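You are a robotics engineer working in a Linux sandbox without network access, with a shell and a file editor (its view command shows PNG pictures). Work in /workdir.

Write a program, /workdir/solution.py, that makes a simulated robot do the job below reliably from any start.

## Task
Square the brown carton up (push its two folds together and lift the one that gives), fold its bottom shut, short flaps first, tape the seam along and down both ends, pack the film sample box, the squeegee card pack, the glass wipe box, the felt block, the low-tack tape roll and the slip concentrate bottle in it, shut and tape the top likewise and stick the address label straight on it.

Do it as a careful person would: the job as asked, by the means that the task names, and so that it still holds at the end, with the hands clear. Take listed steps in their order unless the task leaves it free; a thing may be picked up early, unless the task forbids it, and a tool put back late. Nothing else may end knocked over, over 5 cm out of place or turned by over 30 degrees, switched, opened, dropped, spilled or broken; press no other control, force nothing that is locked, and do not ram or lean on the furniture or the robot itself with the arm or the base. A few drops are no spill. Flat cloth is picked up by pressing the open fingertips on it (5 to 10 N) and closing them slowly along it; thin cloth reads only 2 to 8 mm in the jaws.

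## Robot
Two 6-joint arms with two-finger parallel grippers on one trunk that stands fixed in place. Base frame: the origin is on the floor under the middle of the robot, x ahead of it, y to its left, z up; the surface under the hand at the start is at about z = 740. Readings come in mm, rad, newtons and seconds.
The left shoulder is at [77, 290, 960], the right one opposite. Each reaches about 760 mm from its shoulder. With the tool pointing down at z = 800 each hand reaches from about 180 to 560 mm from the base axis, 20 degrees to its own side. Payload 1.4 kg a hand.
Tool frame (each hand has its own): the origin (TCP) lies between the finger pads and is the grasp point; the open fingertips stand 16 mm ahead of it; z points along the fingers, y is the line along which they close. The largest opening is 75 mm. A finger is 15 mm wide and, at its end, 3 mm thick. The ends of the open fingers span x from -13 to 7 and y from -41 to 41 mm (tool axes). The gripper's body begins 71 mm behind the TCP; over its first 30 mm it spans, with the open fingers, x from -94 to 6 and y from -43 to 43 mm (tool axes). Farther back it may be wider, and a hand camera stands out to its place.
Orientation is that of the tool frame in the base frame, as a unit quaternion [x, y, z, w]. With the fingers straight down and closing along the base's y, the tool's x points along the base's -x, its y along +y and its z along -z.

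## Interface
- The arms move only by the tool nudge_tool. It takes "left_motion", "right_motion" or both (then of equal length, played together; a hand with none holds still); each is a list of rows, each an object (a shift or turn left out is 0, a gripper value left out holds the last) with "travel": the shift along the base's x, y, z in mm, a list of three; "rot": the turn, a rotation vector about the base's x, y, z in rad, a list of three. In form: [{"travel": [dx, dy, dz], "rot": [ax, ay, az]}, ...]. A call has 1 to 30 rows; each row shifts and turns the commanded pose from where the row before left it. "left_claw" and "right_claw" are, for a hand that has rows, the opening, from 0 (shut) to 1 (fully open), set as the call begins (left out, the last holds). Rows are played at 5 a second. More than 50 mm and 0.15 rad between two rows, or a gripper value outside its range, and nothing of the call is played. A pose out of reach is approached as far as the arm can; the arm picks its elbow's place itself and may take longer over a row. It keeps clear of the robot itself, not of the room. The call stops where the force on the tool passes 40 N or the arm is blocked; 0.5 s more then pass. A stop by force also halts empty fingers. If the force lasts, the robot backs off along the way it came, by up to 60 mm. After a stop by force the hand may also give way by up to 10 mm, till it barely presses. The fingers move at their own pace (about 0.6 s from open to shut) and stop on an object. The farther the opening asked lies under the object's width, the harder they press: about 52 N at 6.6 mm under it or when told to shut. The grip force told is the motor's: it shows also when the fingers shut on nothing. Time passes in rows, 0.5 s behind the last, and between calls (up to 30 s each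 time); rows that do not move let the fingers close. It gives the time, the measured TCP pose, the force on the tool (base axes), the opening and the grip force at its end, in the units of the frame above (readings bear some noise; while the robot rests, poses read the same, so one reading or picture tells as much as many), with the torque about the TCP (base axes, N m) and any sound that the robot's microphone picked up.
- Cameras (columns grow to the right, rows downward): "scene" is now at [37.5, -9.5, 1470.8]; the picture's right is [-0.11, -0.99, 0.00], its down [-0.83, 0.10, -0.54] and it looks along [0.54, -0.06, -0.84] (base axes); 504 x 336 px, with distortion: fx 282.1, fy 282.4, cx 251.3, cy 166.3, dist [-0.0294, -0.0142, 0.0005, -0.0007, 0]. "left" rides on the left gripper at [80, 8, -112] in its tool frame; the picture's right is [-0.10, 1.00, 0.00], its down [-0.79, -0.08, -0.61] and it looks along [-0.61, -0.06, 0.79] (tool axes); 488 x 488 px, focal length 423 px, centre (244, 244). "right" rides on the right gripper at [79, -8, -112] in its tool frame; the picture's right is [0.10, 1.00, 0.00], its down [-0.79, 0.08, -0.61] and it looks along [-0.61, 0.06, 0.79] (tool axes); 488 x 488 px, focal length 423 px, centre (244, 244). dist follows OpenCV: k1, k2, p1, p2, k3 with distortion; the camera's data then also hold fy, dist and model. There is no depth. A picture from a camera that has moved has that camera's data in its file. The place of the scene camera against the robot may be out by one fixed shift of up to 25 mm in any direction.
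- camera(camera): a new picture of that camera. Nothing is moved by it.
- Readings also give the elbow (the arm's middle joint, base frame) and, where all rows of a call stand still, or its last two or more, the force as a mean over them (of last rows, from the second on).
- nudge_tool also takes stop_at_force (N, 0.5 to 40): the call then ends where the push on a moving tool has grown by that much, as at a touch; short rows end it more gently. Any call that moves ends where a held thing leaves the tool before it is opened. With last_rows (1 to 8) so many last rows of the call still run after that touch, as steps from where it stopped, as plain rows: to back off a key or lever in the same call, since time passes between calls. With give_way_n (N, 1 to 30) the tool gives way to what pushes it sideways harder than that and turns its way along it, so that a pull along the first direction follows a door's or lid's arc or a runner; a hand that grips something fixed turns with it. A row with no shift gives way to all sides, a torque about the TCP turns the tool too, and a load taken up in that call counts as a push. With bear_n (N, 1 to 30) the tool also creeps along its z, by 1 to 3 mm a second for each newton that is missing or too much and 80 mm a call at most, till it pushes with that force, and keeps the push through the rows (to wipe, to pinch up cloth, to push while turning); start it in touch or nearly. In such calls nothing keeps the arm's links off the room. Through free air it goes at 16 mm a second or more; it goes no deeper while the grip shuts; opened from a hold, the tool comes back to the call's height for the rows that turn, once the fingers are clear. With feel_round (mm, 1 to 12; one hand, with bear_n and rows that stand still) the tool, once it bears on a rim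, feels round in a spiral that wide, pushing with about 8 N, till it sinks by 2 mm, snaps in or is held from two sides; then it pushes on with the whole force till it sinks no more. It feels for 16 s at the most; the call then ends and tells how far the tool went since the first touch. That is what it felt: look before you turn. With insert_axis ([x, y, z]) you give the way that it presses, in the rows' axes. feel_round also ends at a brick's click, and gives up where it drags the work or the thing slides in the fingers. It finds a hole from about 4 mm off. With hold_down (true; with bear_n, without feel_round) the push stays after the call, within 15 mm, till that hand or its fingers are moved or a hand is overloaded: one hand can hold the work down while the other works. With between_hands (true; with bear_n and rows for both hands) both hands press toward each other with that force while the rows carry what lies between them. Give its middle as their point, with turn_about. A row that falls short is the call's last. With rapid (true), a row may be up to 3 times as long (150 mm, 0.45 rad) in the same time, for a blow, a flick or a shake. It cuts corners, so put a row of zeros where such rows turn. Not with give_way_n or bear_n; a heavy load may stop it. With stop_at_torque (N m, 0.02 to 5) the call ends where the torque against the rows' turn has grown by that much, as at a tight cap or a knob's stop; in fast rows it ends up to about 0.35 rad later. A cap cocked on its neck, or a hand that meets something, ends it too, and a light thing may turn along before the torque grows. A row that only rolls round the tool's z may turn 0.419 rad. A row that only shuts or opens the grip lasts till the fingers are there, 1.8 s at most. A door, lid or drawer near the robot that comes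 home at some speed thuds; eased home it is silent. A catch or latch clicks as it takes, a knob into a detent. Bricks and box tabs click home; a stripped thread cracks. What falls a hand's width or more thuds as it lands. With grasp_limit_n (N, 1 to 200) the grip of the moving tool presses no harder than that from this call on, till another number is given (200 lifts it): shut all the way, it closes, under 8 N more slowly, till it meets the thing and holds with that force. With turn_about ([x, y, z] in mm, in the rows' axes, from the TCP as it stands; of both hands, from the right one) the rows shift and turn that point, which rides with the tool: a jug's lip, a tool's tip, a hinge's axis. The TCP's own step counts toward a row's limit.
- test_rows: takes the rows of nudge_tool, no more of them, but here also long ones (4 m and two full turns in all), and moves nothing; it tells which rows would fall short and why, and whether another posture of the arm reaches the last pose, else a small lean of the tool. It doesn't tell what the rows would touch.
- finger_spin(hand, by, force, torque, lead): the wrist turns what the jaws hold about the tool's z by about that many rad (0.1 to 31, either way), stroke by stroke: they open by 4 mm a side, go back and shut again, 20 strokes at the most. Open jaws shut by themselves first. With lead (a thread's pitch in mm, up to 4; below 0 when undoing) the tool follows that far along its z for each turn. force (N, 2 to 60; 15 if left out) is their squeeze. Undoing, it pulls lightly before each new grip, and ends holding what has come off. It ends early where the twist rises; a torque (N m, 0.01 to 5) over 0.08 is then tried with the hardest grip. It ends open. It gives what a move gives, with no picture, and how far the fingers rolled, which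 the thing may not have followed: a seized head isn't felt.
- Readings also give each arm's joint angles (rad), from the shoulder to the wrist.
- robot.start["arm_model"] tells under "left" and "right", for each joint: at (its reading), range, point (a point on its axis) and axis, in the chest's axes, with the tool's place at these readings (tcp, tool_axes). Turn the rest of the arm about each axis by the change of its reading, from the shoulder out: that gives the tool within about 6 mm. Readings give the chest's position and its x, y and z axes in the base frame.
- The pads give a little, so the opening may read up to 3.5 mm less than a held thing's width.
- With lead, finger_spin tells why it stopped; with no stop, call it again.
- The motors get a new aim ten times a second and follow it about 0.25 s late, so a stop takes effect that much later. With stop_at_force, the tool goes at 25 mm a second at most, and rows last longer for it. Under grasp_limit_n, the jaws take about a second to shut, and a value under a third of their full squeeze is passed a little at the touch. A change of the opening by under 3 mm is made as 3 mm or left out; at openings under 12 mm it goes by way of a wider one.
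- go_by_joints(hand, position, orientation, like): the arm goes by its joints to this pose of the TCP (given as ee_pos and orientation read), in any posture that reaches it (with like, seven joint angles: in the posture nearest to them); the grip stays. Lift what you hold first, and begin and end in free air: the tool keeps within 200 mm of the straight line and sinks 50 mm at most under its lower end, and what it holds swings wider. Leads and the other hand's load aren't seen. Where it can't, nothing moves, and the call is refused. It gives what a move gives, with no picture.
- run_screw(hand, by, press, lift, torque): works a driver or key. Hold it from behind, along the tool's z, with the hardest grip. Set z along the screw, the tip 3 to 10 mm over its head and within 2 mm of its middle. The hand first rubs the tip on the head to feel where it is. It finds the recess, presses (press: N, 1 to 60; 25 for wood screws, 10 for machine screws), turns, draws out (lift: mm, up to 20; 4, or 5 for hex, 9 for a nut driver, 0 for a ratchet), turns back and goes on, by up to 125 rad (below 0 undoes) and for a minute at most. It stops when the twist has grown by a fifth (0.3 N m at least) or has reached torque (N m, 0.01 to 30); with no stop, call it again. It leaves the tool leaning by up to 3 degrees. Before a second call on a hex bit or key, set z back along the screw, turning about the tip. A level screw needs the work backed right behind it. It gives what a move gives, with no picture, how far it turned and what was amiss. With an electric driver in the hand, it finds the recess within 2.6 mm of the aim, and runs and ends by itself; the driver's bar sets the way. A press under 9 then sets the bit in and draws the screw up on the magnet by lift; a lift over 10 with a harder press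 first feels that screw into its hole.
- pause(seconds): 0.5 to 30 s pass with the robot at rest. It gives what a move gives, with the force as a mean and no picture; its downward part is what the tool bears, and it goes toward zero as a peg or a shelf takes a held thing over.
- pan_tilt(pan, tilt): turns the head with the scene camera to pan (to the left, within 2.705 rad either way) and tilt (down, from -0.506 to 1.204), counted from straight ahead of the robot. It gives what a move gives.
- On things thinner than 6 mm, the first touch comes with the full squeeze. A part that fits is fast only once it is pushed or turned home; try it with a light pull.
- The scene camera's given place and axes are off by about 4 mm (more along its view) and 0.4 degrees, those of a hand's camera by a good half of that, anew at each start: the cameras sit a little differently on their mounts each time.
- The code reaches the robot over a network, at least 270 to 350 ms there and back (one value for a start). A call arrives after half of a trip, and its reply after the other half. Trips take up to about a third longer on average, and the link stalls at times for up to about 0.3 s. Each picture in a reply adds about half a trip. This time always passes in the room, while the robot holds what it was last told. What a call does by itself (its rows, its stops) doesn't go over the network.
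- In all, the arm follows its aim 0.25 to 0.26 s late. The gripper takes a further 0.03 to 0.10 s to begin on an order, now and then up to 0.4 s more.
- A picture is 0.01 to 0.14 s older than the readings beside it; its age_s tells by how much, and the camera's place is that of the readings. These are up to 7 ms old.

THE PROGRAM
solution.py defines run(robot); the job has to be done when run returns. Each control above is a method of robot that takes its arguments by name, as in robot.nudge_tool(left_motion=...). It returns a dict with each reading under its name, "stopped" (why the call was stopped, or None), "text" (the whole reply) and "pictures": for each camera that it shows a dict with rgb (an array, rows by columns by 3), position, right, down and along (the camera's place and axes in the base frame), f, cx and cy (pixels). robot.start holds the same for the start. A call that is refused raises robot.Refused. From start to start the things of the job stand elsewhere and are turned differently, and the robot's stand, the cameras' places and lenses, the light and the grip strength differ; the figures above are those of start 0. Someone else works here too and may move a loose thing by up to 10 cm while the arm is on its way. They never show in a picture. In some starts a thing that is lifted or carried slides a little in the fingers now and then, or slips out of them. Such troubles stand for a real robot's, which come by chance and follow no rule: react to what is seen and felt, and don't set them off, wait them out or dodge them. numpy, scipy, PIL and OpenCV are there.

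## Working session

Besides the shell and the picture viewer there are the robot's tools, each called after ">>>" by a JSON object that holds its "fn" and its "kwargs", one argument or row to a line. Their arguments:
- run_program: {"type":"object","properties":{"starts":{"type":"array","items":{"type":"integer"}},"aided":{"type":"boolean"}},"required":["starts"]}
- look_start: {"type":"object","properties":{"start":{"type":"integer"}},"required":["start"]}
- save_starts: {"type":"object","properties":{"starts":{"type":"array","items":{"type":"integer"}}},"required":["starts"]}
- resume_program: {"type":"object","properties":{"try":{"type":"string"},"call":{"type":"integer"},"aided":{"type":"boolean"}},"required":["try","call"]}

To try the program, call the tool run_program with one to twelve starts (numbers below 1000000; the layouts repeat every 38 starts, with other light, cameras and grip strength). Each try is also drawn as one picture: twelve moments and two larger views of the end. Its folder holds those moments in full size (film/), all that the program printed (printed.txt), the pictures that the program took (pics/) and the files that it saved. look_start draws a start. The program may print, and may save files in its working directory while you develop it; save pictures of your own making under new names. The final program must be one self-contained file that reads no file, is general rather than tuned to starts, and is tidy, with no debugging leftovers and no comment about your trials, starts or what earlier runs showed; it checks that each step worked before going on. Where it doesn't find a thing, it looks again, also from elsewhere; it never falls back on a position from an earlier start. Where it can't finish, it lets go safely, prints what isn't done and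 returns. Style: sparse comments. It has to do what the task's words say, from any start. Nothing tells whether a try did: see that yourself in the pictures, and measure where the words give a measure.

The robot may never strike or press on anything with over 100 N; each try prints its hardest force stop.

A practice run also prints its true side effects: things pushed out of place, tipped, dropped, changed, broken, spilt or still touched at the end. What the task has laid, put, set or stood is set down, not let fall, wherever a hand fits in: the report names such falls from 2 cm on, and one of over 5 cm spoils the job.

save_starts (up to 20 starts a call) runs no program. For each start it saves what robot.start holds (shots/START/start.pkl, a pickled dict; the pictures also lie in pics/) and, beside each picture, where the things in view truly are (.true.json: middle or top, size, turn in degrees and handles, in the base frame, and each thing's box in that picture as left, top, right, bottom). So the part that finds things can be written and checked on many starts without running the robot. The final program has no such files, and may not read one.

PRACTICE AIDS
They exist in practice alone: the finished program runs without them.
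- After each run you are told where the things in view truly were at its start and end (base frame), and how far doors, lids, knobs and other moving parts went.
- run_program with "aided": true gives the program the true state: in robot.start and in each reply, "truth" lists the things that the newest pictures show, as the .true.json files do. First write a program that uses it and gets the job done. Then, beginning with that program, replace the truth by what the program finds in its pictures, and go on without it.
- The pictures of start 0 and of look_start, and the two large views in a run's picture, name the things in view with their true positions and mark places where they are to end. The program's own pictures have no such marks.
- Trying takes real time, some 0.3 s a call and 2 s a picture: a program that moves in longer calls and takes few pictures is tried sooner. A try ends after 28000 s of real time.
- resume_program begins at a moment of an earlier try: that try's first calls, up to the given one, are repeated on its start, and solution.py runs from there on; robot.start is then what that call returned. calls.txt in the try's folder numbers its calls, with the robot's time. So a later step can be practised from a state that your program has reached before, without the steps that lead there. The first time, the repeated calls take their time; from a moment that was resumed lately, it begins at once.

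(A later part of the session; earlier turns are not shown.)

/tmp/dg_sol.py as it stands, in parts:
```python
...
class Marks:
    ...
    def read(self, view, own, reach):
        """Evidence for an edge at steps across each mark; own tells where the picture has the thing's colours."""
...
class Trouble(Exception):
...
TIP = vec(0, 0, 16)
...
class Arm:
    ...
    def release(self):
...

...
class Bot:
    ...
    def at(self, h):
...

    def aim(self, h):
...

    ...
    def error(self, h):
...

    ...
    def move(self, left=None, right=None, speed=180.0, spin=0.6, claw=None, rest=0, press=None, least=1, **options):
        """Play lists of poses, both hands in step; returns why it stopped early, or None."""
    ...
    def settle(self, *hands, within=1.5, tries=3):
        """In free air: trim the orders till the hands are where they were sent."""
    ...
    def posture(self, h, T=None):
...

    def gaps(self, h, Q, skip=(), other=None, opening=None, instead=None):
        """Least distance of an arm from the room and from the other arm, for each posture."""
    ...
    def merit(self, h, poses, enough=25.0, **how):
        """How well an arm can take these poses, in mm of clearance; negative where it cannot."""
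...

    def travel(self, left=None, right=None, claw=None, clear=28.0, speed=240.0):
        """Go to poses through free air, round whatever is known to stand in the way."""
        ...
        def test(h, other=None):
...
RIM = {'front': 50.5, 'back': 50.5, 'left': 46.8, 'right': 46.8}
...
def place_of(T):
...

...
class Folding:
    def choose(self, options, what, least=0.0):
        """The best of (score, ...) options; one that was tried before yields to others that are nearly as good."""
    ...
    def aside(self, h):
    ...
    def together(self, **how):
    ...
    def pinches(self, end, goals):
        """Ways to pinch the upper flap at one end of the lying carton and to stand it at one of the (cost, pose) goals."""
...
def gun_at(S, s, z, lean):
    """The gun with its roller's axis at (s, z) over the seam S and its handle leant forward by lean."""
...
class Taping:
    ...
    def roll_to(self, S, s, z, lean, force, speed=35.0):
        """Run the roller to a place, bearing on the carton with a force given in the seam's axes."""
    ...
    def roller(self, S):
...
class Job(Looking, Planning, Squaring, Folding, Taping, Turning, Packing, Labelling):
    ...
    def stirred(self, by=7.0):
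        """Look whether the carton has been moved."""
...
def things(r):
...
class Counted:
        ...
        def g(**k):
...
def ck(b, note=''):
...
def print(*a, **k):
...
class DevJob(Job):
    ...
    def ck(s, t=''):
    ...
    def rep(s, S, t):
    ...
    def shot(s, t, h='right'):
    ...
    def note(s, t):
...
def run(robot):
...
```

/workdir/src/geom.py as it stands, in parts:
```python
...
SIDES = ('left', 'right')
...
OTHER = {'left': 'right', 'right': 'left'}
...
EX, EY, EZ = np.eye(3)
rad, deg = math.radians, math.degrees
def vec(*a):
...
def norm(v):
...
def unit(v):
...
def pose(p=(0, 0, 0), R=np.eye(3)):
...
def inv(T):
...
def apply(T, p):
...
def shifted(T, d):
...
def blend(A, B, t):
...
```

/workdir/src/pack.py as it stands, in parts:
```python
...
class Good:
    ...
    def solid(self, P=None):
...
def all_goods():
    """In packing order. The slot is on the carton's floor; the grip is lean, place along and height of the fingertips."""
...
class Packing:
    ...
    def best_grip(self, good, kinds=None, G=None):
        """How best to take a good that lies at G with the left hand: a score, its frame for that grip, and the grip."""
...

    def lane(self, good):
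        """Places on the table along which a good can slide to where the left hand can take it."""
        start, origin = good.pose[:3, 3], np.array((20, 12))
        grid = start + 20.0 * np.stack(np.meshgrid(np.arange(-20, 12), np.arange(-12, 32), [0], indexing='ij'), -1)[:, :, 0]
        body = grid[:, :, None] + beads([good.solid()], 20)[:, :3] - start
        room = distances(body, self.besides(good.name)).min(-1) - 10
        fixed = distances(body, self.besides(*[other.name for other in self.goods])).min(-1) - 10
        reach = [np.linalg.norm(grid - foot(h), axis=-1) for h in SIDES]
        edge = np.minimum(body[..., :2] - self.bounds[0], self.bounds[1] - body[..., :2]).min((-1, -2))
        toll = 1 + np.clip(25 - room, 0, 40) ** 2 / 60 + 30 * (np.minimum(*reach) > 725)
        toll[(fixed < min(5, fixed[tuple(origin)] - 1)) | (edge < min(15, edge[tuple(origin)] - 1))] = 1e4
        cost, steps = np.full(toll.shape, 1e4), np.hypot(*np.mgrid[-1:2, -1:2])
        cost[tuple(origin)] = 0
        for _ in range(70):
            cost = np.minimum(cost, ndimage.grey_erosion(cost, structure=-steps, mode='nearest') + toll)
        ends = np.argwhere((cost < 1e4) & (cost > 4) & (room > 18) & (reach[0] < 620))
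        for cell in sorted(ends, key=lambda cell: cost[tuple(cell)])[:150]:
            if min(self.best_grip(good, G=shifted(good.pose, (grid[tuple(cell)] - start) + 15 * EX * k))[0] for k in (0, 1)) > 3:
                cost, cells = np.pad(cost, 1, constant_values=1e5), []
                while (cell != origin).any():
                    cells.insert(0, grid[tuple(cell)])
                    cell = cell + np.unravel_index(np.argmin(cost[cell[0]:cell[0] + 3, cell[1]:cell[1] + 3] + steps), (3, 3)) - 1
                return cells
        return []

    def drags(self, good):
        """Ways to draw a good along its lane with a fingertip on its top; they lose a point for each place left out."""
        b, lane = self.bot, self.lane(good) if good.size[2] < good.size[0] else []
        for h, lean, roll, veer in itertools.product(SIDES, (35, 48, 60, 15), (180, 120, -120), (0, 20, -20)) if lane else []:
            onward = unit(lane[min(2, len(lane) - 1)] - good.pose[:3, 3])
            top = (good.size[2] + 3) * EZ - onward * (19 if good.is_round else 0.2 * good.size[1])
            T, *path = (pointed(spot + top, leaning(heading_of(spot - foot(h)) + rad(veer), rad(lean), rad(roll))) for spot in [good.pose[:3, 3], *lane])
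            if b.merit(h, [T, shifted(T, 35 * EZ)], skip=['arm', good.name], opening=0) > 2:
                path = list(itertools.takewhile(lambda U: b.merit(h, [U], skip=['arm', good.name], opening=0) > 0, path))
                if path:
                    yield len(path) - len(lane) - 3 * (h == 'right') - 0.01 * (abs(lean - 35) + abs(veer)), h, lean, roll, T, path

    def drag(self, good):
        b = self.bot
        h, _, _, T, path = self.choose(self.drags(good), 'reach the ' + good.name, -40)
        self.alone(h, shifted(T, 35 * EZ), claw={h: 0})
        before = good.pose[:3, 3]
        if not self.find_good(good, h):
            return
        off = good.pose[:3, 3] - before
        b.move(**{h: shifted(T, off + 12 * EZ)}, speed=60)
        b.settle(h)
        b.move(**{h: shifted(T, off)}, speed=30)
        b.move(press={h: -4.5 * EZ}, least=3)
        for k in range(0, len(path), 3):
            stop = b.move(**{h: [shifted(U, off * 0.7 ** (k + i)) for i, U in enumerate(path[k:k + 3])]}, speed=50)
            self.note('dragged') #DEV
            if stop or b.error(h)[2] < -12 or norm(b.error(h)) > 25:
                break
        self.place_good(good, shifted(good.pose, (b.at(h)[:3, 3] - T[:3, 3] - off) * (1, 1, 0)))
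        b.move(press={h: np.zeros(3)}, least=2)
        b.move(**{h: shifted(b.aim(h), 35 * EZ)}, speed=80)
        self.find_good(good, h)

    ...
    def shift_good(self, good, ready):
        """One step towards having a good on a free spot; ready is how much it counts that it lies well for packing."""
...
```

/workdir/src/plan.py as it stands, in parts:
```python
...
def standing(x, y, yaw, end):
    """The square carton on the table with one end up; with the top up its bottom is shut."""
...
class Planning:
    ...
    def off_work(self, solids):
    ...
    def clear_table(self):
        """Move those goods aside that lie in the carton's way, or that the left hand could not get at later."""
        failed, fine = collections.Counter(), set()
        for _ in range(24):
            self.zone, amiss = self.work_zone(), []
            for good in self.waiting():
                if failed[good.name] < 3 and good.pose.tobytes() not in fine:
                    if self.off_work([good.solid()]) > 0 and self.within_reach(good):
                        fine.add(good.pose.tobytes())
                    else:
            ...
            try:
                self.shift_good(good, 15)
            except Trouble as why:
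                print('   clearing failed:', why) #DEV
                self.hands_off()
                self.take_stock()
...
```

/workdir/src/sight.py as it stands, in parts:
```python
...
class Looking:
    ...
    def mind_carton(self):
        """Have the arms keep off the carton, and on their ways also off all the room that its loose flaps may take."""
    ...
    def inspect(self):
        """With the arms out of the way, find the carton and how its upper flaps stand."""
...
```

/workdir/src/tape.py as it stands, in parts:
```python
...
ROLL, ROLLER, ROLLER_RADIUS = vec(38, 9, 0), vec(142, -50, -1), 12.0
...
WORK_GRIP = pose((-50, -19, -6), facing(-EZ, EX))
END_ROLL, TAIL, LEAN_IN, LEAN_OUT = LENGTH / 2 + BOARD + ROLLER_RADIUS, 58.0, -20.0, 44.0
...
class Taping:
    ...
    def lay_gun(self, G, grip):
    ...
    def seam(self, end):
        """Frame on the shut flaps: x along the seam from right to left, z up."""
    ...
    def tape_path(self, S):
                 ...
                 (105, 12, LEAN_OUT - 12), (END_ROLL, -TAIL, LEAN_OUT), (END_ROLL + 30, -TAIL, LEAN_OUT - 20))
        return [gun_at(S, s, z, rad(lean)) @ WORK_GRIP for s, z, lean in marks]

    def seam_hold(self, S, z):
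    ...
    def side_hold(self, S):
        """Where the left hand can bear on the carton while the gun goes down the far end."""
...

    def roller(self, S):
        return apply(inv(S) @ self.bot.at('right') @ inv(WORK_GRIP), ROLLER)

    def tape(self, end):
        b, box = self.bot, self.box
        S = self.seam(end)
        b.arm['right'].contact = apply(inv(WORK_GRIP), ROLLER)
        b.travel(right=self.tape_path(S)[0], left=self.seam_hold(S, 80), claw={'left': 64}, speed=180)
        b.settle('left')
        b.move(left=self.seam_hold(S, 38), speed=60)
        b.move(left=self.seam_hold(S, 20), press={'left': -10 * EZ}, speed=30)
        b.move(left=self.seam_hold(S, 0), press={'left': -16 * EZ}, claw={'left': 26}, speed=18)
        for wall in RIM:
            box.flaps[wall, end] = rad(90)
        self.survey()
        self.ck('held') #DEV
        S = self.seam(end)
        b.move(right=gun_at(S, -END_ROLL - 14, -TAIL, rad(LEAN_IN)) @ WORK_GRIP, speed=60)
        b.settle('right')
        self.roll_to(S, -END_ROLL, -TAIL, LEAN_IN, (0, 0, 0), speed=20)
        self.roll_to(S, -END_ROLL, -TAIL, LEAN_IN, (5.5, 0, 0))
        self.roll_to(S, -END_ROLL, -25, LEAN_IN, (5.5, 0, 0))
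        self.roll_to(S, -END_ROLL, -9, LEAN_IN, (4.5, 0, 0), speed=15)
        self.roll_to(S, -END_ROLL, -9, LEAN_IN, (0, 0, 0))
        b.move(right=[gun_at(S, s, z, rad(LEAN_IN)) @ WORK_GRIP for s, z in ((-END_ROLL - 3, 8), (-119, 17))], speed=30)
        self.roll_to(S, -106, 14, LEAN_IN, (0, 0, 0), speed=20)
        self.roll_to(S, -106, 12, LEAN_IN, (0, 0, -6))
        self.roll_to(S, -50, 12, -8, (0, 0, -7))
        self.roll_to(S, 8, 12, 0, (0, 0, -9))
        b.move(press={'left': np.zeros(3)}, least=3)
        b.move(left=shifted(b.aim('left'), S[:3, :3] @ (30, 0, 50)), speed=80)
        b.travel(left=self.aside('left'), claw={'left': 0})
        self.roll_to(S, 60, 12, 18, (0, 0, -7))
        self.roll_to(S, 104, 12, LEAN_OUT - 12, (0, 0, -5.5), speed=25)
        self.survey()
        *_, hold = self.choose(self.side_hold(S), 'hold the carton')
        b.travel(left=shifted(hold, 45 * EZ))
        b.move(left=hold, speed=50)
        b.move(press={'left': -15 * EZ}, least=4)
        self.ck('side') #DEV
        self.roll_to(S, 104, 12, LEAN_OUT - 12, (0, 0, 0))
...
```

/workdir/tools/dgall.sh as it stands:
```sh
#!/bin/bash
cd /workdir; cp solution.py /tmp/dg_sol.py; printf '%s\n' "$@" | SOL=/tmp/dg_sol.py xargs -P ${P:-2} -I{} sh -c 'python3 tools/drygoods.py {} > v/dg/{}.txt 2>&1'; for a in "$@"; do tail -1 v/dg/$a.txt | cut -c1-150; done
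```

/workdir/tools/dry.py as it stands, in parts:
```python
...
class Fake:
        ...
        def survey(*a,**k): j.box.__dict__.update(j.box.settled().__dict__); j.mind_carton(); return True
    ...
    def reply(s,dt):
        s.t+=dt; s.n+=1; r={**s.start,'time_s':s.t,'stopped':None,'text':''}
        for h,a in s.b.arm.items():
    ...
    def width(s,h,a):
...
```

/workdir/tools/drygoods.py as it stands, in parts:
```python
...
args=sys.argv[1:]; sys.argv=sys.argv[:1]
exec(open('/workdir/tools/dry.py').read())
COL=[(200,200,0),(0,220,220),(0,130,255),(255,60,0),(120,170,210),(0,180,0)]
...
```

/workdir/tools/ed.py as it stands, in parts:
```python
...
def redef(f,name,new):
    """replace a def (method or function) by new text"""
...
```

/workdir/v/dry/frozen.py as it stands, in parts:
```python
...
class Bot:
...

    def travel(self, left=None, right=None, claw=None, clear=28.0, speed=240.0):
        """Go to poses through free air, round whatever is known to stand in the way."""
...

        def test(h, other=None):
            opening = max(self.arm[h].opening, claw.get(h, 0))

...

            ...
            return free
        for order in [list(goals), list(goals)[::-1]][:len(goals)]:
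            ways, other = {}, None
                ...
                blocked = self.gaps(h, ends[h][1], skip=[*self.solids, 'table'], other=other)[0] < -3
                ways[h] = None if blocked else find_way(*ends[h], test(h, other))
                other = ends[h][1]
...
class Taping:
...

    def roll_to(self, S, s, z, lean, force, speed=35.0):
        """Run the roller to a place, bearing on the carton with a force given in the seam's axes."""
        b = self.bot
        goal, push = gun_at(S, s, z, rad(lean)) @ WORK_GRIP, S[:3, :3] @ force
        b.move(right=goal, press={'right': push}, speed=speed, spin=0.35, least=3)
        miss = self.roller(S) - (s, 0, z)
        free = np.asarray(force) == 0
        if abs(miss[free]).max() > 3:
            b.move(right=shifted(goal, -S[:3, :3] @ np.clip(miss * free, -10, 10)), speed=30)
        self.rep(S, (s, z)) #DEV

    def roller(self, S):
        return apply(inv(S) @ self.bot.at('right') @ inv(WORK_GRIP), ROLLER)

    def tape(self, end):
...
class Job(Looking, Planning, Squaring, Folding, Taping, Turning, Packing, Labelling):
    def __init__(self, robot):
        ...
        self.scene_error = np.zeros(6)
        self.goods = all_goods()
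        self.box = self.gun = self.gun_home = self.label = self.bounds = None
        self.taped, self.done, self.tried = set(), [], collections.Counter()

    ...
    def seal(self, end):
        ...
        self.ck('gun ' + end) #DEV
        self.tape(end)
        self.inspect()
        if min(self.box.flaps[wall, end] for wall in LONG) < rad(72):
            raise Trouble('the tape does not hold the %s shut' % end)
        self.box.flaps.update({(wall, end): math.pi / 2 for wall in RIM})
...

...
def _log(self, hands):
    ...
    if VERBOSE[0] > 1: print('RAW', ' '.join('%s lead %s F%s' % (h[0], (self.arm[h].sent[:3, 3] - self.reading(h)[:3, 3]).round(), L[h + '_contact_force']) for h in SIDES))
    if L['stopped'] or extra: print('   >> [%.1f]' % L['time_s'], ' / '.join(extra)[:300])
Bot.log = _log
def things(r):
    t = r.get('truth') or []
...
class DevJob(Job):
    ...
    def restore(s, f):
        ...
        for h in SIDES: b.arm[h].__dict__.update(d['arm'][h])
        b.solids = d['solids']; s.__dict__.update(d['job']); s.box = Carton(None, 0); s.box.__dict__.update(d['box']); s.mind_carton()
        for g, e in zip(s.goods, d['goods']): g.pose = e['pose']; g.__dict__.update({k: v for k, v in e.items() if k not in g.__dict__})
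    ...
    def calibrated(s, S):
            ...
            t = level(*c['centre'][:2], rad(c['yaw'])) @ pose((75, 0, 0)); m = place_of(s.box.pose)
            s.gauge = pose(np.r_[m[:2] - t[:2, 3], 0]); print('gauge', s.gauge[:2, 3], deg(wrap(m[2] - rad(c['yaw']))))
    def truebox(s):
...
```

```bash
cd /workdir; cut -c1-110 v/dg/16.txt | tail -28; echo; cut -c1-110 v/dg/21.txt | grep -A22 "CK\|spots" | head -30; python3 - <<'E'
import cv2,numpy as np
cv2.imwrite('/workdir/v/a.png',np.vstack([cv2.imread('/workdir/v/g_%d.png'%a) for a in (16,21)]))
E
```

```text
   choose tape the carton here [13.4]
   choose pack the carton here [19.3]
   flat spot 17.353677928232514 [ 485.7 -197.1   -1.4] [ 470.  -170.    -1.6]
   spots [ 470. -170.  -90.] [485. -85. 144.] [448.1 158.7 160. ]
   clearing low-tack tape roll [456. 207.]
   choose put the low-tack tape roll down [27.9]
   clearing glass wipe box [584. 156.]
   choose put the glass wipe box down [28.9]
   clearing slip concentrate bottle [510.  68.]
   choose put the slip concentrate bottle down [20.0]
   clearing felt block [614.  62.]
   choose put the felt block down [19.4]
   clearing film sample box [720. 128.]
   choose reach the film sample box [-0.1, 'left', 48, 180]
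   clearing film sample box [600.2 128.6]
   best -1000.0
   clearing failed: found no way to put the film sample box down
   clearing film sample box [600.2 128.6]
   best -1000.0
   clearing failed: found no way to put the film sample box down
   clearing film sample box [600.2 128.6]
   best -1000.0
   clearing failed: found no way to put the film sample box down
   choose reach the squeegee card pack [0.0, 'left', 35, 180]
   choose put the squeegee card pack down [21.9]
   best None
RESULT 16 TROUBLE found no way to reach the film sample box 110 calls 216 s cpu 20

   spots [ 430. -170. -110.] [425. -85. 138.] [385.4  45.7 142. ]
   clearing low-tack tape roll [261. 155.]
   choose put the low-tack tape roll down [27.9]
   clearing squeegee card pack [452. 136.]
   choose put the squeegee card pack down [21.4]
   clearing felt block [456.  44.]
   choose put the felt block down [20.0]
   clearing glass wipe box [261.  34.]
   choose put the glass wipe box down [26.0]
   clearing film sample box [598. 140.]
   choose reach the film sample box [0.0, 'left', 35, 180]
   clearing film sample box [558.  159.9]
   best -100
   clearing failed: found no way to put the film sample box down
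   clearing film sample box [558.  159.9]
   best -100
   clearing failed: found no way to put the film sample box down
   clearing film sample box [558.  159.9]
   best -100
   clearing failed: found no way to put the film sample box down
   choose put the film sample box down [20.0]
RESULT 21 INZONE ['film sample box'] 134 calls 282 s cpu 16
```

View /workdir/v/a.png

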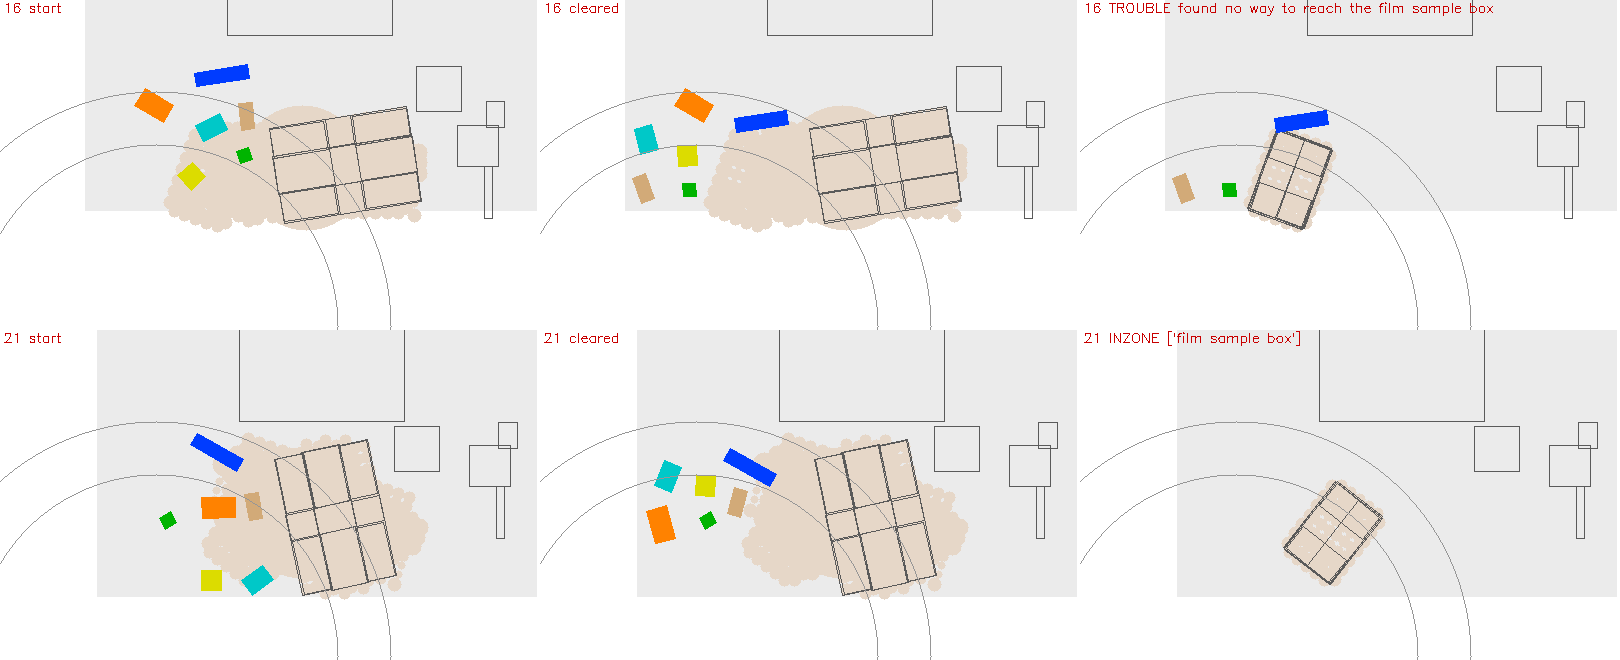

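```bash
cd /workdir; tools/e <<'E'
sub('pack','''    def lane(self, good):
        """Places on the table along which a good can slide to where the left hand can take it."""''','''    def lane(self, good, aside):
        """Places on the table along which a good can slide to where the left hand can take it, or else just aside."""''')
sub('pack','''        ends = np.argwhere((cost < 1e4) & (cost > 4) & (room > 18) & (reach[0] < 620))
        for cell in sorted(ends, key=lambda cell: cost[tuple(cell)])[:150]:
            if min(self.best_grip(good, G=shifted(good.pose, (grid[tuple(cell)] - start) + 15 * EX * k))[0] for k in (0, 1)) > 3:
''','''        ends = (reach[0] < 680) & (grid[..., 1] > self.pack_spot[1] + 110) if aside else reach[0] < 620
        for cell in sorted(np.argwhere(ends & (cost < 1e4) & (cost > 4) & (room > 12)), key=lambda cell: cost[tuple(cell)])[:200]:
            G = shifted(good.pose, grid[tuple(cell)] - start)
            if self.off_work([good.solid(G)]) > 12 if aside else all(self.best_grip(good, G=shifted(G, k * EX))[0] > 3 for k in (15, 0)):
''')
sub('pack','def drags(self, good):','def drags(self, good, aside=False):')
sub('pack','self.lane(good) if','self.lane(good, aside) if')
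sub('pack','''    def drag(self, good):
        b = self.bot
        h, _, _, T, path = self.choose(self.drags(good),''','''    def drag(self, good, aside=False):
        b = self.bot
        h, _, _, T, path = self.choose(self.drags(good, aside),''')
sub('plan','''                self.shift_good(good, 15)
''','''                if failed[good.name] == 1:
                    self.drag(good, aside=True)
                else:
                    self.shift_good(good, 15)
''')
redef('tape','roll_to','''def roll_to(self, S, s, z, lean, force, speed=35.0):
    """Run the roller to a place, bearing on the carton with a force given in the seam's axes."""
    b = self.bot
    goal, push = gun_at(S, s, z, rad(lean)) @ self.gun_grip, S[:3, :3] @ force
    stop = b.move(right=goal, press={'right': push}, speed=speed, spin=0.35, least=3)
    miss = self.roller(S) - (s, 0, z)
    if stop or abs(miss).max() > 17:
        self.rep(S, (s, z)) #DEV
        raise Trouble('the roller has left its track')
    free = np.asarray(force) == 0
    if abs(miss[free]).max() > 3:
        b.move(right=shifted(goal, -S[:3, :3] @ np.clip(miss * free, -10, 10)), speed=30)
    self.rep(S, (s, z)) #DEV
''')
E
cat src/turn.py | grep -v '^$'; cat src/square.py | grep -v '^$' | sed -n 1,140p
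```

```text
# ---------------------------------------------------------------- moving the carton
class Turning:
    def clasps(self, path, spot, axis):
        """Ways to hold the carton between two fingertips on a line through spot, along a path of poses."""
        b, box = self.bot, self.box
        half = (LENGTH * axis[0] + WIDTH * axis[1]) / 2 + BOARD
        marks = path[::max(1, (len(path) - 1) // 3)]
        rooms = [{'carton': [(T @ inv(box.pose) @ P, size) for P, size in box.solids()]} for T in marks]
        side = np.sign(sum(T[:3, :3] @ axis for T in marks) @ (-0.2, 1, 0))
        def tips(h, poses, lean, off, roll, gap):
            n = axis * side * SIGN[h]
            return [pointed(apply(T, spot + n * (half + gap)), leaning(heading_of(T[:3, :3] @ -n) + rad(off), rad(lean), rad(roll))) for T in poses]
        def options(h):
            for way in itertools.product((20, 35, 50, 65, 75), (0, -20, 20, -40, 40), range(-180, 180, 30)):
                score = 25.0
                for T, room in zip(tips(h, marks, *way, 0), rooms):
                    score = min(score, b.merit(h, [T], skip=['arm', 'fingers'], opening=0, instead=room)) if score > 0 else score
                if score > 0:
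                    score = min(score, b.merit(h, tips(h, [path[0], path[-1]], *way, 30), skip=['arm', 'carton'], opening=0) + 10)
                yield score - 0.04 * abs(way[1]) + 0.03 * way[0], way
        best = {h: max(options(h), key=rating) for h in SIDES}
        self.clasp_note = best #DEV
        return min(score for score, _ in best.values()), lambda h, poses, gap: tips(h, poses, *best[h][1], gap)
    def lead(self, path, tips, force, speed):
        b = self.bot
        def squeeze(T, f):
            inward = {h: unit(tips(h, [T], 0)[0][:3, 3] - tips(h, [T], 1)[0][:3, 3]) for h in SIDES}
            return {h: f * inward[h] for h in SIDES}
        self.together(**{h: tips(h, path[:1], 30)[0] for h in SIDES}, claw={'left': 0, 'right': 0})
        if self.stirred():
            return
        b.move(**{h: tips(h, path[:1], 12) for h in SIDES}, speed=60)
        b.settle(*SIDES)
        b.move(**{h: tips(h, path[:1], 2) for h in SIDES}, speed=25)
        b.move(press=squeeze(path[0], force), least=8)
        self.note('clasped') #DEV
        done = 0
        for done in range(2, len(path), 2):
            part = path[done - 1:done + 1]
            stop = b.move(**{h: tips(h, part, 2) for h in SIDES}, press=squeeze(part[-1], force), speed=speed)
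            self.tipnote() #DEV
            if stop or norm(b.error('left') - b.error('right')) > 30:
                break
        b.move(press=squeeze(path[done], 0), least=8)
        b.move(**{h: tips(h, [path[done]], 30) for h in SIDES}, speed=50)
        self.resurvey([self.box.moved(T) for T in (path[-1], path[0], path[done])])
    def tumble(self, veer):
        """Poses in which the carton is lifted by a pivot, swings over on it and is set down on a long wall; and that pivot."""
        B = self.box.pose
        ahead = B[:3, 1] * np.sign(B[:3, 1] @ (1, 0.5, 0))
        pivot, path = B[:3, 3] - 50 * ahead - 5 * EZ, []
        for angle, on, up in ((0, 0, 0), (10, 6, 20), (20, 12, 37), (30, 18, 50), (40, 24, 59), (55, 30, 66), (65, 55, 50), (75, 75, 28), (90, 85, 5)):
            T = turned(turned(B, np.cross(EZ, ahead), rad(angle), pivot), EZ, veer * min(angle / 55, 1), pivot)
            path.append(shifted(T, on * rot(EZ, veer) @ ahead + up * EZ))
        return path, apply(inv(B), pivot)
    def lay_down(self):
        """Tip the carton, which stands on its top flaps, away from the robot onto a long wall."""
        for last in (False, True):
            ways = [(*self.clasps(path, pivot, EX), path) for path, pivot in map(self.tumble, (rad(-15), rad(-30)))]
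            if last or max(way[0] for way in ways) > 6:
                break
            self.bring(vec(max(430, self.bounds[0, 0] + 115), -80, rad(122)))
        tips, path = self.choose(ways, 'lay the carton down', -4)
        self.lead(path, tips, 11.0, 35)
    def move_box(self, goal):
        """Slide the standing carton to another place between two fingertips."""
        B = self.box.pose
        path = [blend(B, goal, t) for t in np.linspace(0, 1, 5)]
        step = abs((goal[:3, 3] - B[:3, 3]) @ B[:3, :3])
        ways = [(*self.clasps(path, spot, axis), axis) for spot, axis in ((vec(0, 45, 0), EX), (vec(0, -45, 0), EX), (vec(0, 0, 0), EY))]
        tips, = self.choose([(score + 10 * (step @ axis) / (norm(step) + 1), tips) for score, tips, axis in ways], 'move the carton')
        self.lead(path, tips, 7.0, 40)
# ---------------------------------------------------------------- squaring
def in_plane(lean, pitch):
    """Tool axes in the flat carton's frame: fingers leant towards its right fold, and pitched towards its top."""
    return rot(EX, rad(pitch)) @ facing((math.sin(rad(lean)), 0, -math.cos(rad(lean))), -EY)
def lying_on(F, angle):
    return lying(*apply(F, (WIDTH / 2 * math.cos(rad(angle)), 0, 0))[:2], heading_of(F[:3, 0]), rad(angle))
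def right_corner(angle):
    return vec(LENGTH / 2 + WIDTH * math.cos(rad(angle)), 0, BOARD + WIDTH * math.sin(rad(angle)))
def diagonal(angle):
    return unit(vec(-LENGTH / 2, 0, BOARD) - right_corner(angle))
def prop(pitch, lean, along=0.0):
    return pointed((-LENGTH / 2 - 2, along, 0), in_plane(lean, pitch))
def raiser(pitch, angle, along=0.0):
    R = in_plane(np.interp(angle, (18, 35, 65, 95), (-6, 2, 13, 22)), pitch)
    return pointed(right_corner(angle) + (np.interp(angle, (2, 25), (3, 7)), along, 0) + R[:, 2] * np.interp(angle, (2, 14, 50), (9.2, 10, 18)), R)
def fork(pitch, angle, along=0.0):
    half = rad(angle) / 2
    inward = vec(-math.cos(half), 0, -math.sin(half))
    depth = (15 - BOARD / math.cos(half) * math.cos(half) ** 2) / math.tan(half) - BOARD * math.sin(half)
    return pointed(right_corner(angle) + (0, along, 0) + depth * inward, in_plane(-np.clip(90 - angle / 2, 28, 58), pitch))
class Squaring:
    def ground(self, B):
        """Frame on the table under the middle of the front wall, x to the right fold."""
        x = unit(B[:3, 0] * (1, 1, 0))
        middle = B[:3, 3] - x * WIDTH / 2 * math.cos(self.box.shear)
        return pose((middle[0], middle[1], TABLE), np.column_stack([x, np.cross(EZ, x), EZ]))
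    def squaring_merit(self, F, skip=()):
        """How well the hands can square the carton on the frame F, and with what pitch each."""
        b, how = self.bot, dict(skip=['arm', 'table', 'carton', *skip], opening=0)
        left = max((b.merit('left', [F @ prop(p, 25), F @ prop(p, 40), shifted(F @ prop(p, 25), 50 * EZ)], **how) - 0.4 * abs(p - 8), p) for p in (8, 0, 16, 24))
        right = max((b.merit('right', [F @ raiser(p, a) for a in (2, 50, 95)] + [F @ fork(p, a) for a in (45, 90, 140)], **how) - 0.4 * abs(p - 8), p)
                    for p in (8, 16, 24, 32))
        return min(left[0], right[0]), left[1], right[1]
    def flat_spot(self, skip=()):
        """The place nearest to the flat carton's at which it can be squared well."""
        here = place_of(self.box.pose)
        others = [s for name, group in self.bot.solids.items() if name not in ('carton', *skip) for s in group]
        places = [here] + [vec(x, y, rad(a)) for x in range(350, 511, 20) for y in range(-190, 51, 20) for a in (-90, -100, -80, -110, -70)]
        def effort(x):
            return norm(x[:2] - here[:2]) + 150 * abs(wrap(x[2] - here[2]))
        best = (-1e3, here)
        for x in sorted(places, key=effort):
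            toll = 0.03 * effort(x) + 6 * (effort(x) > 0)
            points = beads(lying(*x).solids(), 40)[:, :3]
            room = min(distances(points, others).min() - 15, self.on_table(points) + 50, 25) if effort(x) else 25
            if room - toll > best[0]:
                best = max(best, (min(room, self.squaring_merit(self.ground(lying(*x).pose), skip)[0]) - toll, x), key=rating)
        print('   flat spot', best[0], here, best[1]) #DEV
        return best[1]
    def flat_change(self, goal):
        change = goal - place_of(self.box.pose)
        return np.r_[change[:2], wrap(change[2])]
    def slide_flat(self, goal):
        """Slide and turn the flat carton with a fingertip of each hand on it."""
        b, here = self.bot, place_of(self.box.pose)
        change = self.flat_change(goal)
        change *= min(1, rad(50) / (abs(change[2]) + 1e-6))
        path = [level(*(here + t * change), TABLE + 11) for t in np.linspace(0, 1, 7)]
        def options(h):
            for spot, lean, veer in itertools.product([(x, y, 0) for x in (-130, -70, 0, 70, 130) for y in (-85, 0, 85)], (20, 35, 50), (0, 20)):
                points = [apply(P, spot) for P in path]
                poses = [pointed(p, leaning(heading_of(p - (60, SIGN[h] * 300, 0)) + SIGN[h] * rad(-veer), rad(lean), math.pi)) for p in points]
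                yield b.merit(h, poses[::3] + [shifted(poses[0], 40 * EZ)], 15, skip=['arm', 'table', 'carton'], opening=0) - 0.05 * lean, vec(*spot), poses
        def pairs():
            lefts, rights = ([o for o in options(h) if o[0] > -5] for h in SIDES)
            balls = [[b.arm[h].balls(np.array([b.posture(h, T) for T in o[2][::3]]), 0) for o in group] for h, group in zip(SIDES, (lefts, rights))]
            for (left, one), (right, two) in itertools.product(zip(lefts, balls[0]), zip(rights, balls[1])):
                if norm(left[1] - right[1]) > 135:
                    yield min(left[0], right[0], ball_gaps(one, two).min() - 35) - 0.02 * norm(left[1] + right[1]), left[2], right[2]
        poses = dict(zip(SIDES, self.choose(pairs(), 'slide the carton', -10)))
        self.together(**{h: shifted(poses[h][0], 40 * EZ) for h in SIDES}, claw={'left': 0, 'right': 0})
        if self.stirred():
            return
        b.move(**{h: poses[h][0] for h in SIDES}, speed=50)
        b.move(press={h: -7 * EZ for h in SIDES}, least=3)
        b.move(**{h: poses[h][1:] for h in SIDES}, speed=50, rest=1)
        self.note('slid') #DEV
        b.move(press={h: np.zeros(3) for h in SIDES}, least=2)
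        b.move(**{h: shifted(poses[h][-1], 40 * EZ) for h in SIDES}, speed=90)
        self.box = lying(*(here + change))
        self.retire()
        self.find_flat()
    def open_flat(self):
        """Push the two folds together and lift the right one, which gives."""
        b, box = self.bot, self.box
        F = self.ground(box.pose)
        _, low, high = self.squaring_merit(F)
        x = F[:3, 0]
        left, right = F @ prop(low, 25), F @ raiser(high, 2.2)
        self.together(left=shifted(left, 45 * EZ - 13 * x), right=shifted(right, 45 * EZ + 12 * x), claw={'left': 0, 'right': 0})
        if self.stirred():
            return
        b.move(left=shifted(left, 18 * EZ - 13 * x), right=shifted(right, 18 * EZ + 12 * x), speed=80)
        b.settle(*SIDES)
        b.move(left=shifted(left, -13 * x), right=shifted(right, 12 * x), speed=40)
        b.move(left=left, right=right, speed=40)
        b.move(press={'left': 21 * x - 2 * EZ, 'right': -21 * x + 0.5 * EZ}, least=10)
        b.move(right=[F @ raiser(high, a) for a in (6, 12)], speed=10)
        self.note('lift') #DEV
        for angles, force in (((18, 25), 11), ((35, 45), 6), ((55, 65, 75), 4), ((85, 95), 3.5)):
            push = force * F[:3, :3] @ diagonal(angles[-1])
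            stop = b.move(right=[F @ raiser(high, a) for a in angles], press={'right': push, 'left': -(push @ x) * x - 2 * EZ}, speed=45)
            self.note('arc') #DEV
            if stop or norm(b.error('right')) > 25:
                break
        back = [F @ raiser(high, a) for a in range(angles[-1], min(angles[-1], 45) - 1, -10)]
        b.move(right=back, press={h: np.zeros(3) for h in SIDES}, speed=70)
        b.move(left=shifted(left, 50 * EZ - 25 * x), right=shifted(back[-1], 45 * EZ + 35 * x), speed=80)
        self.resurvey([lying_on(F, shear) for shear in (43, 2.2, 20, 65)])
    def set_square(self, most):
        """Bend the walls past square, so far that they spring back to it."""
        b, box = self.bot, self.box
        F, start = self.ground(box.pose), deg(box.shear)
        _, low, high = self.squaring_merit(F)
        x = F[:3, 0]
        left, right = F @ prop(low, 40), F @ fork(high, start)
        self.together(left=shifted(left, 30 * EZ - 20 * x), right=right @ pose((0, 0, -55)), claw={'left': 0, 'right': 30})
        if self.stirred():
            return
        b.move(left=shifted(left, 12 * EZ - 10 * x), right=right @ pose((0, 0, -25)), speed=60)
        b.settle(*SIDES)
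        b.move(left=[shifted(left, -10 * x), left], right=[right @ pose((0, 0, -10)), right], speed=30)
        for angles in np.linspace(start, 100, 7)[1:].reshape(2, 3):
            push = 5 * F[:3, :3] @ diagonal(angles[-1])
            b.move(right=[F @ fork(high, a) for a in angles], press={'right': push - 7 * EZ * (angles[-1] > 99), 'left': -(push @ x) * x - 2 * EZ}, speed=45)
            self.note('fork') #DEV
        b.move(left=shifted(left, 12 * EZ - 35 * x), right=F @ fork(high, 104), press={'left': np.zeros(3), 'right': -10 * EZ - 1.5 * x}, speed=45)
        b.move(left=shifted(left, 70 * EZ - 130 * x), speed=120)
        self.note('alone') #DEV
        b.move(right=[F @ fork(high, a) for a in np.linspace(110, most, 5)], press={'right': -5.5 * EZ}, speed=45, rest=5)
        self.note('most') #DEV
        b.move(right=[F @ fork(high, a) for a in np.linspace(most, 92, 6)[1:]], press={'right': -2 * EZ}, speed=50)
        b.move(right=[F @ fork(high, 86) @ pose((0, 0, z)) for z in (-5, -50)], press={'right': np.zeros(3)}, speed=50)
        self.resurvey([lying_on(F, shear) for shear in (86, 45, 65, 105)])
```

```bash
cd /workdir; python3 - <<'E'
s=open('src/tape.py').read()
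a=s.index('    def roller(self, S):')
s=s[:a]+'''    def roller(self, S):
        return apply(inv(S) @ self.bot.at('right') @ inv(self.gun_grip), ROLLER)

    def glide(self, S, lean, *places, speed=30.0):
        self.bot.move(right=[gun_at(S, s, z, rad(lean)) @ self.gun_grip for s, z in places], speed=speed)

    def listen(self):
        """Check by ear that tape has come off the roll since last time, and is still whole."""
        heard, self.bot.heard = self.bot.heard, ''
        if 'rip' not in heard or 'snap' in heard:
            raise Trouble('the tape has not taken')

    def tape(self, end):
        """Hold the flaps shut with the left hand and run the tape up the right end, along the seam and down the left end."""
        b, box = self.bot, self.box
        S = self.seam(end)
        b.arm['right'].contact = apply(inv(self.gun_grip), ROLLER)
        self.together(right=self.tape_path(S)[0], left=self.seam_hold(S, 80), claw={'left': 64}, speed=180)
        if self.stirred():
            raise Trouble('the carton has been moved')
        b.settle('left')
        b.move(left=self.seam_hold(S, 38), speed=60)
        b.move(left=self.seam_hold(S, 20), press={'left': -10 * EZ}, speed=30)
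        b.move(left=self.seam_hold(S, 0), press={'left': -16 * EZ}, claw={'left': 26}, speed=18)
        self.note('seam held') #DEV
        box.flaps.update({(wall, end): math.pi / 2 for wall in RIM})
        if b.error('left')[2] > 16 or not self.survey():
            raise Trouble('the flaps do not close')
        self.shot('gun held') #DEV
        self.ck('held') #DEV
        S = self.tape_up(self.seam(end))
        self.tape_along(S)
        self.tape_down(S)

    def tape_up(self, S):
        """Start the tape on the right end; gives the seam's frame as the wall was felt to be."""
        b = self.bot
        self.glide(S, LEAN_IN, (-END_ROLL - 14, -TAIL), speed=60)
        b.settle('right')
        b.heard = ''
        self.roll_to(S, -END_ROLL, -TAIL, LEAN_IN, (0, 0, 0), speed=20)
        self.roll_to(S, -END_ROLL, -TAIL, LEAN_IN, (5.5, 0, 0))
        self.roll_to(S, -END_ROLL, -25, LEAN_IN, (5.5, 0, 0))
        S = S @ pose((self.roller(S)[0] + END_ROLL, 0, 0))
        self.roll_to(S, -END_ROLL, -9, LEAN_IN, (4.5, 0, 0), speed=15)
        self.roll_to(S, -END_ROLL, -9, LEAN_IN, (0, 0, 0))
        self.listen()
        return S

    def tape_along(self, S):
        b = self.bot
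        self.glide(S, LEAN_IN, (-END_ROLL - 3, 8), (-119, 17))
        self.roll_to(S, -103, 15, LEAN_IN, (0, 0, 0), speed=20)
        self.roll_to(S, -102, 12, LEAN_IN, (0, 0, -5))
        self.roll_to(S, -85, 12, LEAN_IN + 3, (0, 0, -6), speed=20)
        self.roll_to(S, -45, 12, -8, (0, 0, -7))
        self.roll_to(S, 8, 12, 0, (0, 0, -9))
        self.listen()
        b.move(press={'left': np.zeros(3)}, least=3)
        b.move(left=shifted(b.aim('left'), S[:3, :3] @ (30, 0, 50)), speed=80)
        b.travel(left=self.aside('left'), claw={'left': 0})
        self.roll_to(S, 60, 12, 18, (0, 0, -7))
        self.roll_to(S, 102, 12, LEAN_OUT - 12, (0, 0, -5.5), speed=25)
        self.listen()

    def tape_down(self, S):
        b = self.bot
        *_, hold = self.choose(self.side_hold(S), 'hold the carton')
        b.travel(left=shifted(hold, 45 * EZ))
        b.move(left=hold, speed=50)
        b.move(press={'left': -15 * EZ}, least=4)
        self.ck('side') #DEV
        self.roll_to(S, 103, 12, LEAN_OUT - 12, (0, 0, 0))
        self.glide(S, LEAN_OUT, (121, 15), (END_ROLL + 4, 6))
        self.roll_to(S, END_ROLL + 2, -10, LEAN_OUT, (0, 0, 0), speed=20)
        self.roll_to(S, END_ROLL, -10, LEAN_OUT, (-4.5, 0, 0))
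        self.roll_to(S, END_ROLL, -TAIL, LEAN_OUT, (-5.5, 0, 0), speed=25)
        self.listen()
        self.ck('down') #DEV
        for lean in (36, 29, 22, 15):
            self.roll_to(S, END_ROLL + 0.4 * (LEAN_OUT - lean), -TAIL, lean, (-3, 0, 0))
            if 'snap' in b.heard:
                break
        self.roll_to(S, END_ROLL + 25, -TAIL, lean, (0, 0, 0))
        b.move(press={'left': np.zeros(3)}, least=3)
        b.move(left=shifted(b.aim('left'), 50 * EZ), right=gun_at(S, END_ROLL + 40, -TAIL + 30, rad(lean)) @ self.gun_grip, speed=60)
        b.arm['right'].contact = TIP
        b.travel(left=self.aside('left'))
'''
s=s.replace("return [gun_at(S, s, z, rad(lean)) @ WORK_GRIP for s, z, lean in marks]","return [gun_at(S, s, z, rad(lean)) @ self.gun_grip for s, z, lean in marks]")
open('src/tape.py','w').write(s)
E
tools/e <<'E'
sub('job','''        self.goods = all_goods()
''','''        self.goods, self.gun_grip = all_goods(), WORK_GRIP
''')
sub('job','''        self.tape(end)
        self.inspect()
''','''        self.tape(end)
        self.lay_gun(self.gun, self.gun_grip)
        self.inspect()
''')
redef('job','hands_off','''def back_off(self, h):
    b, T = self.bot, self.bot.aim(h)
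    outward = unit((T[:3, 3] - self.box.pose[:3, 3]) * (1, 1, 0)) if self.box else -EX
    ways = [shifted(T, up * EZ - back * T[:3, 2] + out * outward) for up, back, out in ((45, 25, 0), (60, 0, 0), (15, 50, 0), (25, 0, 45), (0, 0, 0))]
    b.move(**{h: max(ways, key=lambda U: b.merit(h, [U]) + b.merit(h, [blend(T, U, 0.3)]))}, speed=70)

def hands_off(self):
    """Stop pushing, back off a little and set down whatever is held."""
    b = self.bot
    with contextlib.suppress(Trouble):
        b.move(**{h: b.at(h) if b.merit(h, [b.at(h)]) > -100 else b.aim(h) for h in SIDES}, press={h: np.zeros(3) for h in SIDES}, least=4)
    for h, arm in b.arm.items():
        arm.contact = TIP
        with contextlib.suppress(Trouble):
            self.back_off(h)
        if arm.taken:
            T, opening = arm.taken
            with contextlib.suppress(Trouble):
                b.travel(**{h: shifted(T, 40 * EZ)}, speed=160)
            with contextlib.suppress(Trouble):
                b.move(**{h: [shifted(T, 40 * EZ), T]}, speed=50)
            arm.release()
            b.move(claw={h: opening}, rest=2, grasp_limit_n=200)
            self.back_off(h)
''')
sub('bot','''        def test(h, other=None):''','''        def test(h, other, clear):''')
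sub('bot','''        for order in [list(goals), list(goals)[::-1]][:len(goals)]:''','''        for clear, order in itertools.product((28, 10), itertools.permutations(goals)):''')
sub('bot','test(h, other))','test(h, other, clear))')
sub('bot','claw=None, clear=28.0, speed=240.0','claw=None, speed=240.0')
sub('dev','''    if L['stopped'] or extra: print(''','''    for h, arm in self.arm.items():
        T = things(L); arm.__dict__.setdefault('rel', None)
        if not arm.taken or not len(arm.holds): arm.rel = None; continue
        c = [(norm(vec(*x['centre']) - self.at(h)[:3, 3]), n) for n, x in T.items() if 'centre' in x and (n == 'red tape gun' if h == 'right' else n in [g.name for g in all_goods()])]
        if c and min(c)[0] < 110:
            x = T[min(c)[1]]; p = apply(inv(self.at(h)), apply(GAUGE[0], x['centre']))
            if arm.rel is not None and norm(p - arm.rel) > 3.5: print('   INHAND [%.1f]' % L['time_s'], min(c)[1][:8], arm.rel.round(), '->', p.round(), 'w%.1f' % self.width(h))
            if arm.rel is None or norm(p - arm.rel) > 3.5: arm.rel = p
    if L['stopped'] or extra: print(''')
sub('dev','Bot.log = _log','Bot.log = _log\nGAUGE = [np.eye(4)]')
sub('dev',"print('gauge',","GAUGE[0] = s.gauge; print('gauge',")
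sub('dev',"s.box.__dict__.update(d['box']); s.mind_carton()","s.box.__dict__.update(d['box']); s.mind_carton(); GAUGE[0] = s.gauge")
sub('tools/dry.py',"s.t+=dt; s.n+=1;","s.t+=dt; s.n+=1; s.b.heard+='rip';")
E
grep -n "clear=" src/*.py; (U='fold and tape the bottom' python3 tools/dry.py runs/069_start40/ck_719*gun-bottom.pkl 2>&1 | tail -8 | cut -c1-200) & tools/dgall.sh 16 21; wait
```

```text
                      ~~~~~~~~~~~^^^
  File "/workdir/tools/dry.py", line 25, in setup
    if not s.arg.isdigit(): j.restore(s.arg); b.last=s.reply(0); return
                            ~~~~~~~~~^^^^^^^
  File "/workdir/solution.py", line 3048, in restore
    d = pickle.load(open(f, 'rb')); b = s.bot
                    ~~~~^^^^^^^^^
FileNotFoundError: [Errno 2] No such file or directory: 'runs/069_start40/ck_719*gun-bottom.pkl'
RESULT 16 ok 157 calls 332 s cpu 20
RESULT 21 ok 136 calls 292 s cpu 15
```

```bash
cd /workdir; ls runs/069_start40/ck_71*; U='fold and tape the bottom' python3 tools/dry.py runs/069_start40/ck_718*gun-bottom.pkl 2>&1 | tail -8 | cut -c1-200; cat tools/dryall.sh; pkill -f dry.py; (P=2 tools/dryall.sh 23 28 33 7 > /dev/null 2>&1); for a in 23 28 33 7; do tail -4 v/dry/$a.txt | cut -c1-200; done
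```

```text
runs/069_start40/ck_718.8_0.915_396.1_gun-bottom.pkl
runs/069_start40/ck_718.8_0.915_396.1_trouble.pkl
CK shut bottom 6s cpu 2
CK gun bottom 17s cpu 2
CK held 30s cpu 3
   choose hold the carton [23.2, 0, 120, 55, 120]
CK side 79s cpu 3
CK down 90s cpu 3
CK fold and tape the bottom 130s cpu 4
dry: 53 calls, 130 s sim, 3.8 s cpu
#!/bin/bash
# dryall.sh layouts... : dry runs from a frozen copy, two at a time, into v/dry/N.txt
mkdir -p /workdir/v/dry; cp /workdir/solution.py /workdir/v/dry/frozen.py
export OMP_NUM_THREADS=1 OPENBLAS_NUM_THREADS=1 SOL=/workdir/v/dry/frozen.py
printf '%s\n' "$@" | xargs -P ${P:-2} -I{} sh -c 'python3 /workdir/tools/dry.py {} > /workdir/v/dry/{}.txt 2>&1'
   choose stand the carton up [-4.6, 'left', 25, 30, 0]
stand it bottom up: no free way for the left and right arm
TROUBLE no free way for the left and right arm after ['square the carton up']
dry: 43 calls, 99 s sim, 10.3 s cpu
   best -221.70285427360525
stand it bottom up: found no way to stand the carton up
TROUBLE found no way to stand the carton up after ['square the carton up']
dry: 43 calls, 94 s sim, 9.5 s cpu
   label at [ 0. 29.  0.] 0.0
CK address label 1069s cpu 67
CK clear the hands 1073s cpu 67
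dry: 429 calls, 1073 s sim, 68.5 s cpu
   label at [ 0. 29.  0.] 0.0
CK address label 1053s cpu 48
CK clear the hands 1056s cpu 48
dry: 427 calls, 1056 s sim, 48.0 s cpu
```

```bash
cd /workdir; for a in 23 28; do grep -v "clearing\|put the" v/dry/$a.txt | cut -c1-150 | head -14; done; cat > /tmp/t.py <<'E'
import sys
sys.argv=sys.argv[:1]
exec(open('/workdir/tools/dry.py').read())
import builtins
for a in ('23','28'):
    F=Fake(a); F.until='square the carton up'; _p=print; print=lambda *a,**k:None; run(F); j=F.j; b=j.bot
    builtins.print(a,place_of(j.box.pose)*(1,1,57.3),j.box.pose[:3,:3].round(2).tolist(),j.tape_spot*(1,1,57.3),j.bounds[0])
    spot=j.tape_spot; end='bottom'
    offsets = [vec(0, 0, 0), vec(0, 0, -0.14), vec(-20, 0, 0), vec(15, -15, -0.14)]
    o=sorted(j.pinches(end,[(0.25 * norm(d * (1, 1, 150)), standing(*(spot + d + (0, 0, half)), end).pose) for d in offsets for half in (0, math.pi)]),key=rating)[::-1]
    for x in o[:4]: builtins.print(round(x[0],1),x[1:5],[round(b.merit(x[1],[T],skip=['carton','arm'])) for T in [x[5]]+x[7]])
    if o: h=o[0][1]; T=o[0][5]@pose((0,0,-55)); builtins.print(b.posture(h,T),b.gaps(h,b.posture(h,T)),b.posture(OTHER[h]),b.posture(h))
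E
python3 /tmp/t.py
```

```text
== 23
CK look round 4s cpu 0
   choose tape the carton here [8.7]
   choose pack the carton here [24.7]
   flat spot 18.6 [395.   10.   -1.6] [395.   10.   -1.6]
   spots [395.  10. -90.] [505.  -5. 144.] [385.4  45.7 142. ]
CK plan the work 4s cpu 5
CK make room 44s cpu 7
   flat spot 18.6 [395.   10.   -1.6] [395.   10.   -1.6]
CK square the carton up 99s cpu 10
   choose stand the carton up [-4.6, 'left', 25, 30, 0]
stand it bottom up: no free way for the left and right arm
TROUBLE no free way for the left and right arm after ['square the carton up']
dry: 43 calls, 99 s sim, 10.3 s cpu
== 28
CK look round 4s cpu 0
   choose tape the carton here [14.4]
   choose pack the carton here [24.7]
   flat spot 20.958306072351576 [328.1 -27.9  -1.6] [328.1 -27.9  -1.6]
   spots [328.1 -27.9 -93. ] [445. -45. 144.] [385.4  45.7 142. ]
CK plan the work 4s cpu 5
CK make room 40s cpu 7
   flat spot 20.958306072351576 [328.1 -27.9  -1.6] [328.1 -27.9  -1.6]
CK square the carton up 94s cpu 9
   best -221.70285427360525
stand it bottom up: found no way to stand the carton up
TROUBLE found no way to stand the carton up after ['square the carton up']
dry: 43 calls, 94 s sim, 9.5 s cpu
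23 [395.   79.7 -90. ] [[0.0, 0.0, 1.0], [-1.0, 0.0, 0.0], [0.0, -1.0, 0.0]] [505.  -5. 144.] [ 212.2 -700. ]
-4.6 ('left', 25, 30, 0) [24, 25, 25, 25, 25, 25, 25, 25, 25, 25, 25]
-125.1 ('left', 25, 30, 0) [24, 25, 25, 25, 25, 25, 25, 25, 25, -124, -109]
-136.6 ('left', 25, 30, 0) [24, 25, 25, 25, 25, 25, 25, 25, 25, -130, -125]
-139.0 ('left', 15, 15, -40) [16, 25, 25, 25, 25, 25, 25, 25, 14, -133, -126]
[ 1.3 -0.5  3.  -0.4  2.2 -1. ] [1.4] [0.3 0.1 2.1 0.2 0.9 0.4] [-0.4  0.7  1.7  0.9  0.9 -0.5]
28 [331.7  41.7 -93. ] [[-0.05, 0.0, 1.0], [-1.0, 0.0, -0.05], [0.0, -1.0, 0.0]] [445. -45. 144.] [ 250. -700.]
-221.7 ('right', 25, -60, -40) [18, 25, 25, 25, 25, 25, 25, -115, -168, -188, -184]
-224.9 ('right', 25, -60, -40) [18, 25, 25, 25, 25, 25, 25, 0, -155, -188, -187]
-233.5 ('right', 25, -60, -40) [18, 25, 25, 25, 25, 25, 25, -127, -168, -199, -199]
-235.9 ('right', 25, -60, -40) [18, 25, 25, 25, 25, 25, 25, -110, -160, -196, -195]
[ 1.4  0.1  2.9 -1.1  2.  -1.1] [11.2] [-0.3  0.5  2.   0.8  0.9 -0.5] [0.2 0.  2.2 0.5 0.8 0.4]
```

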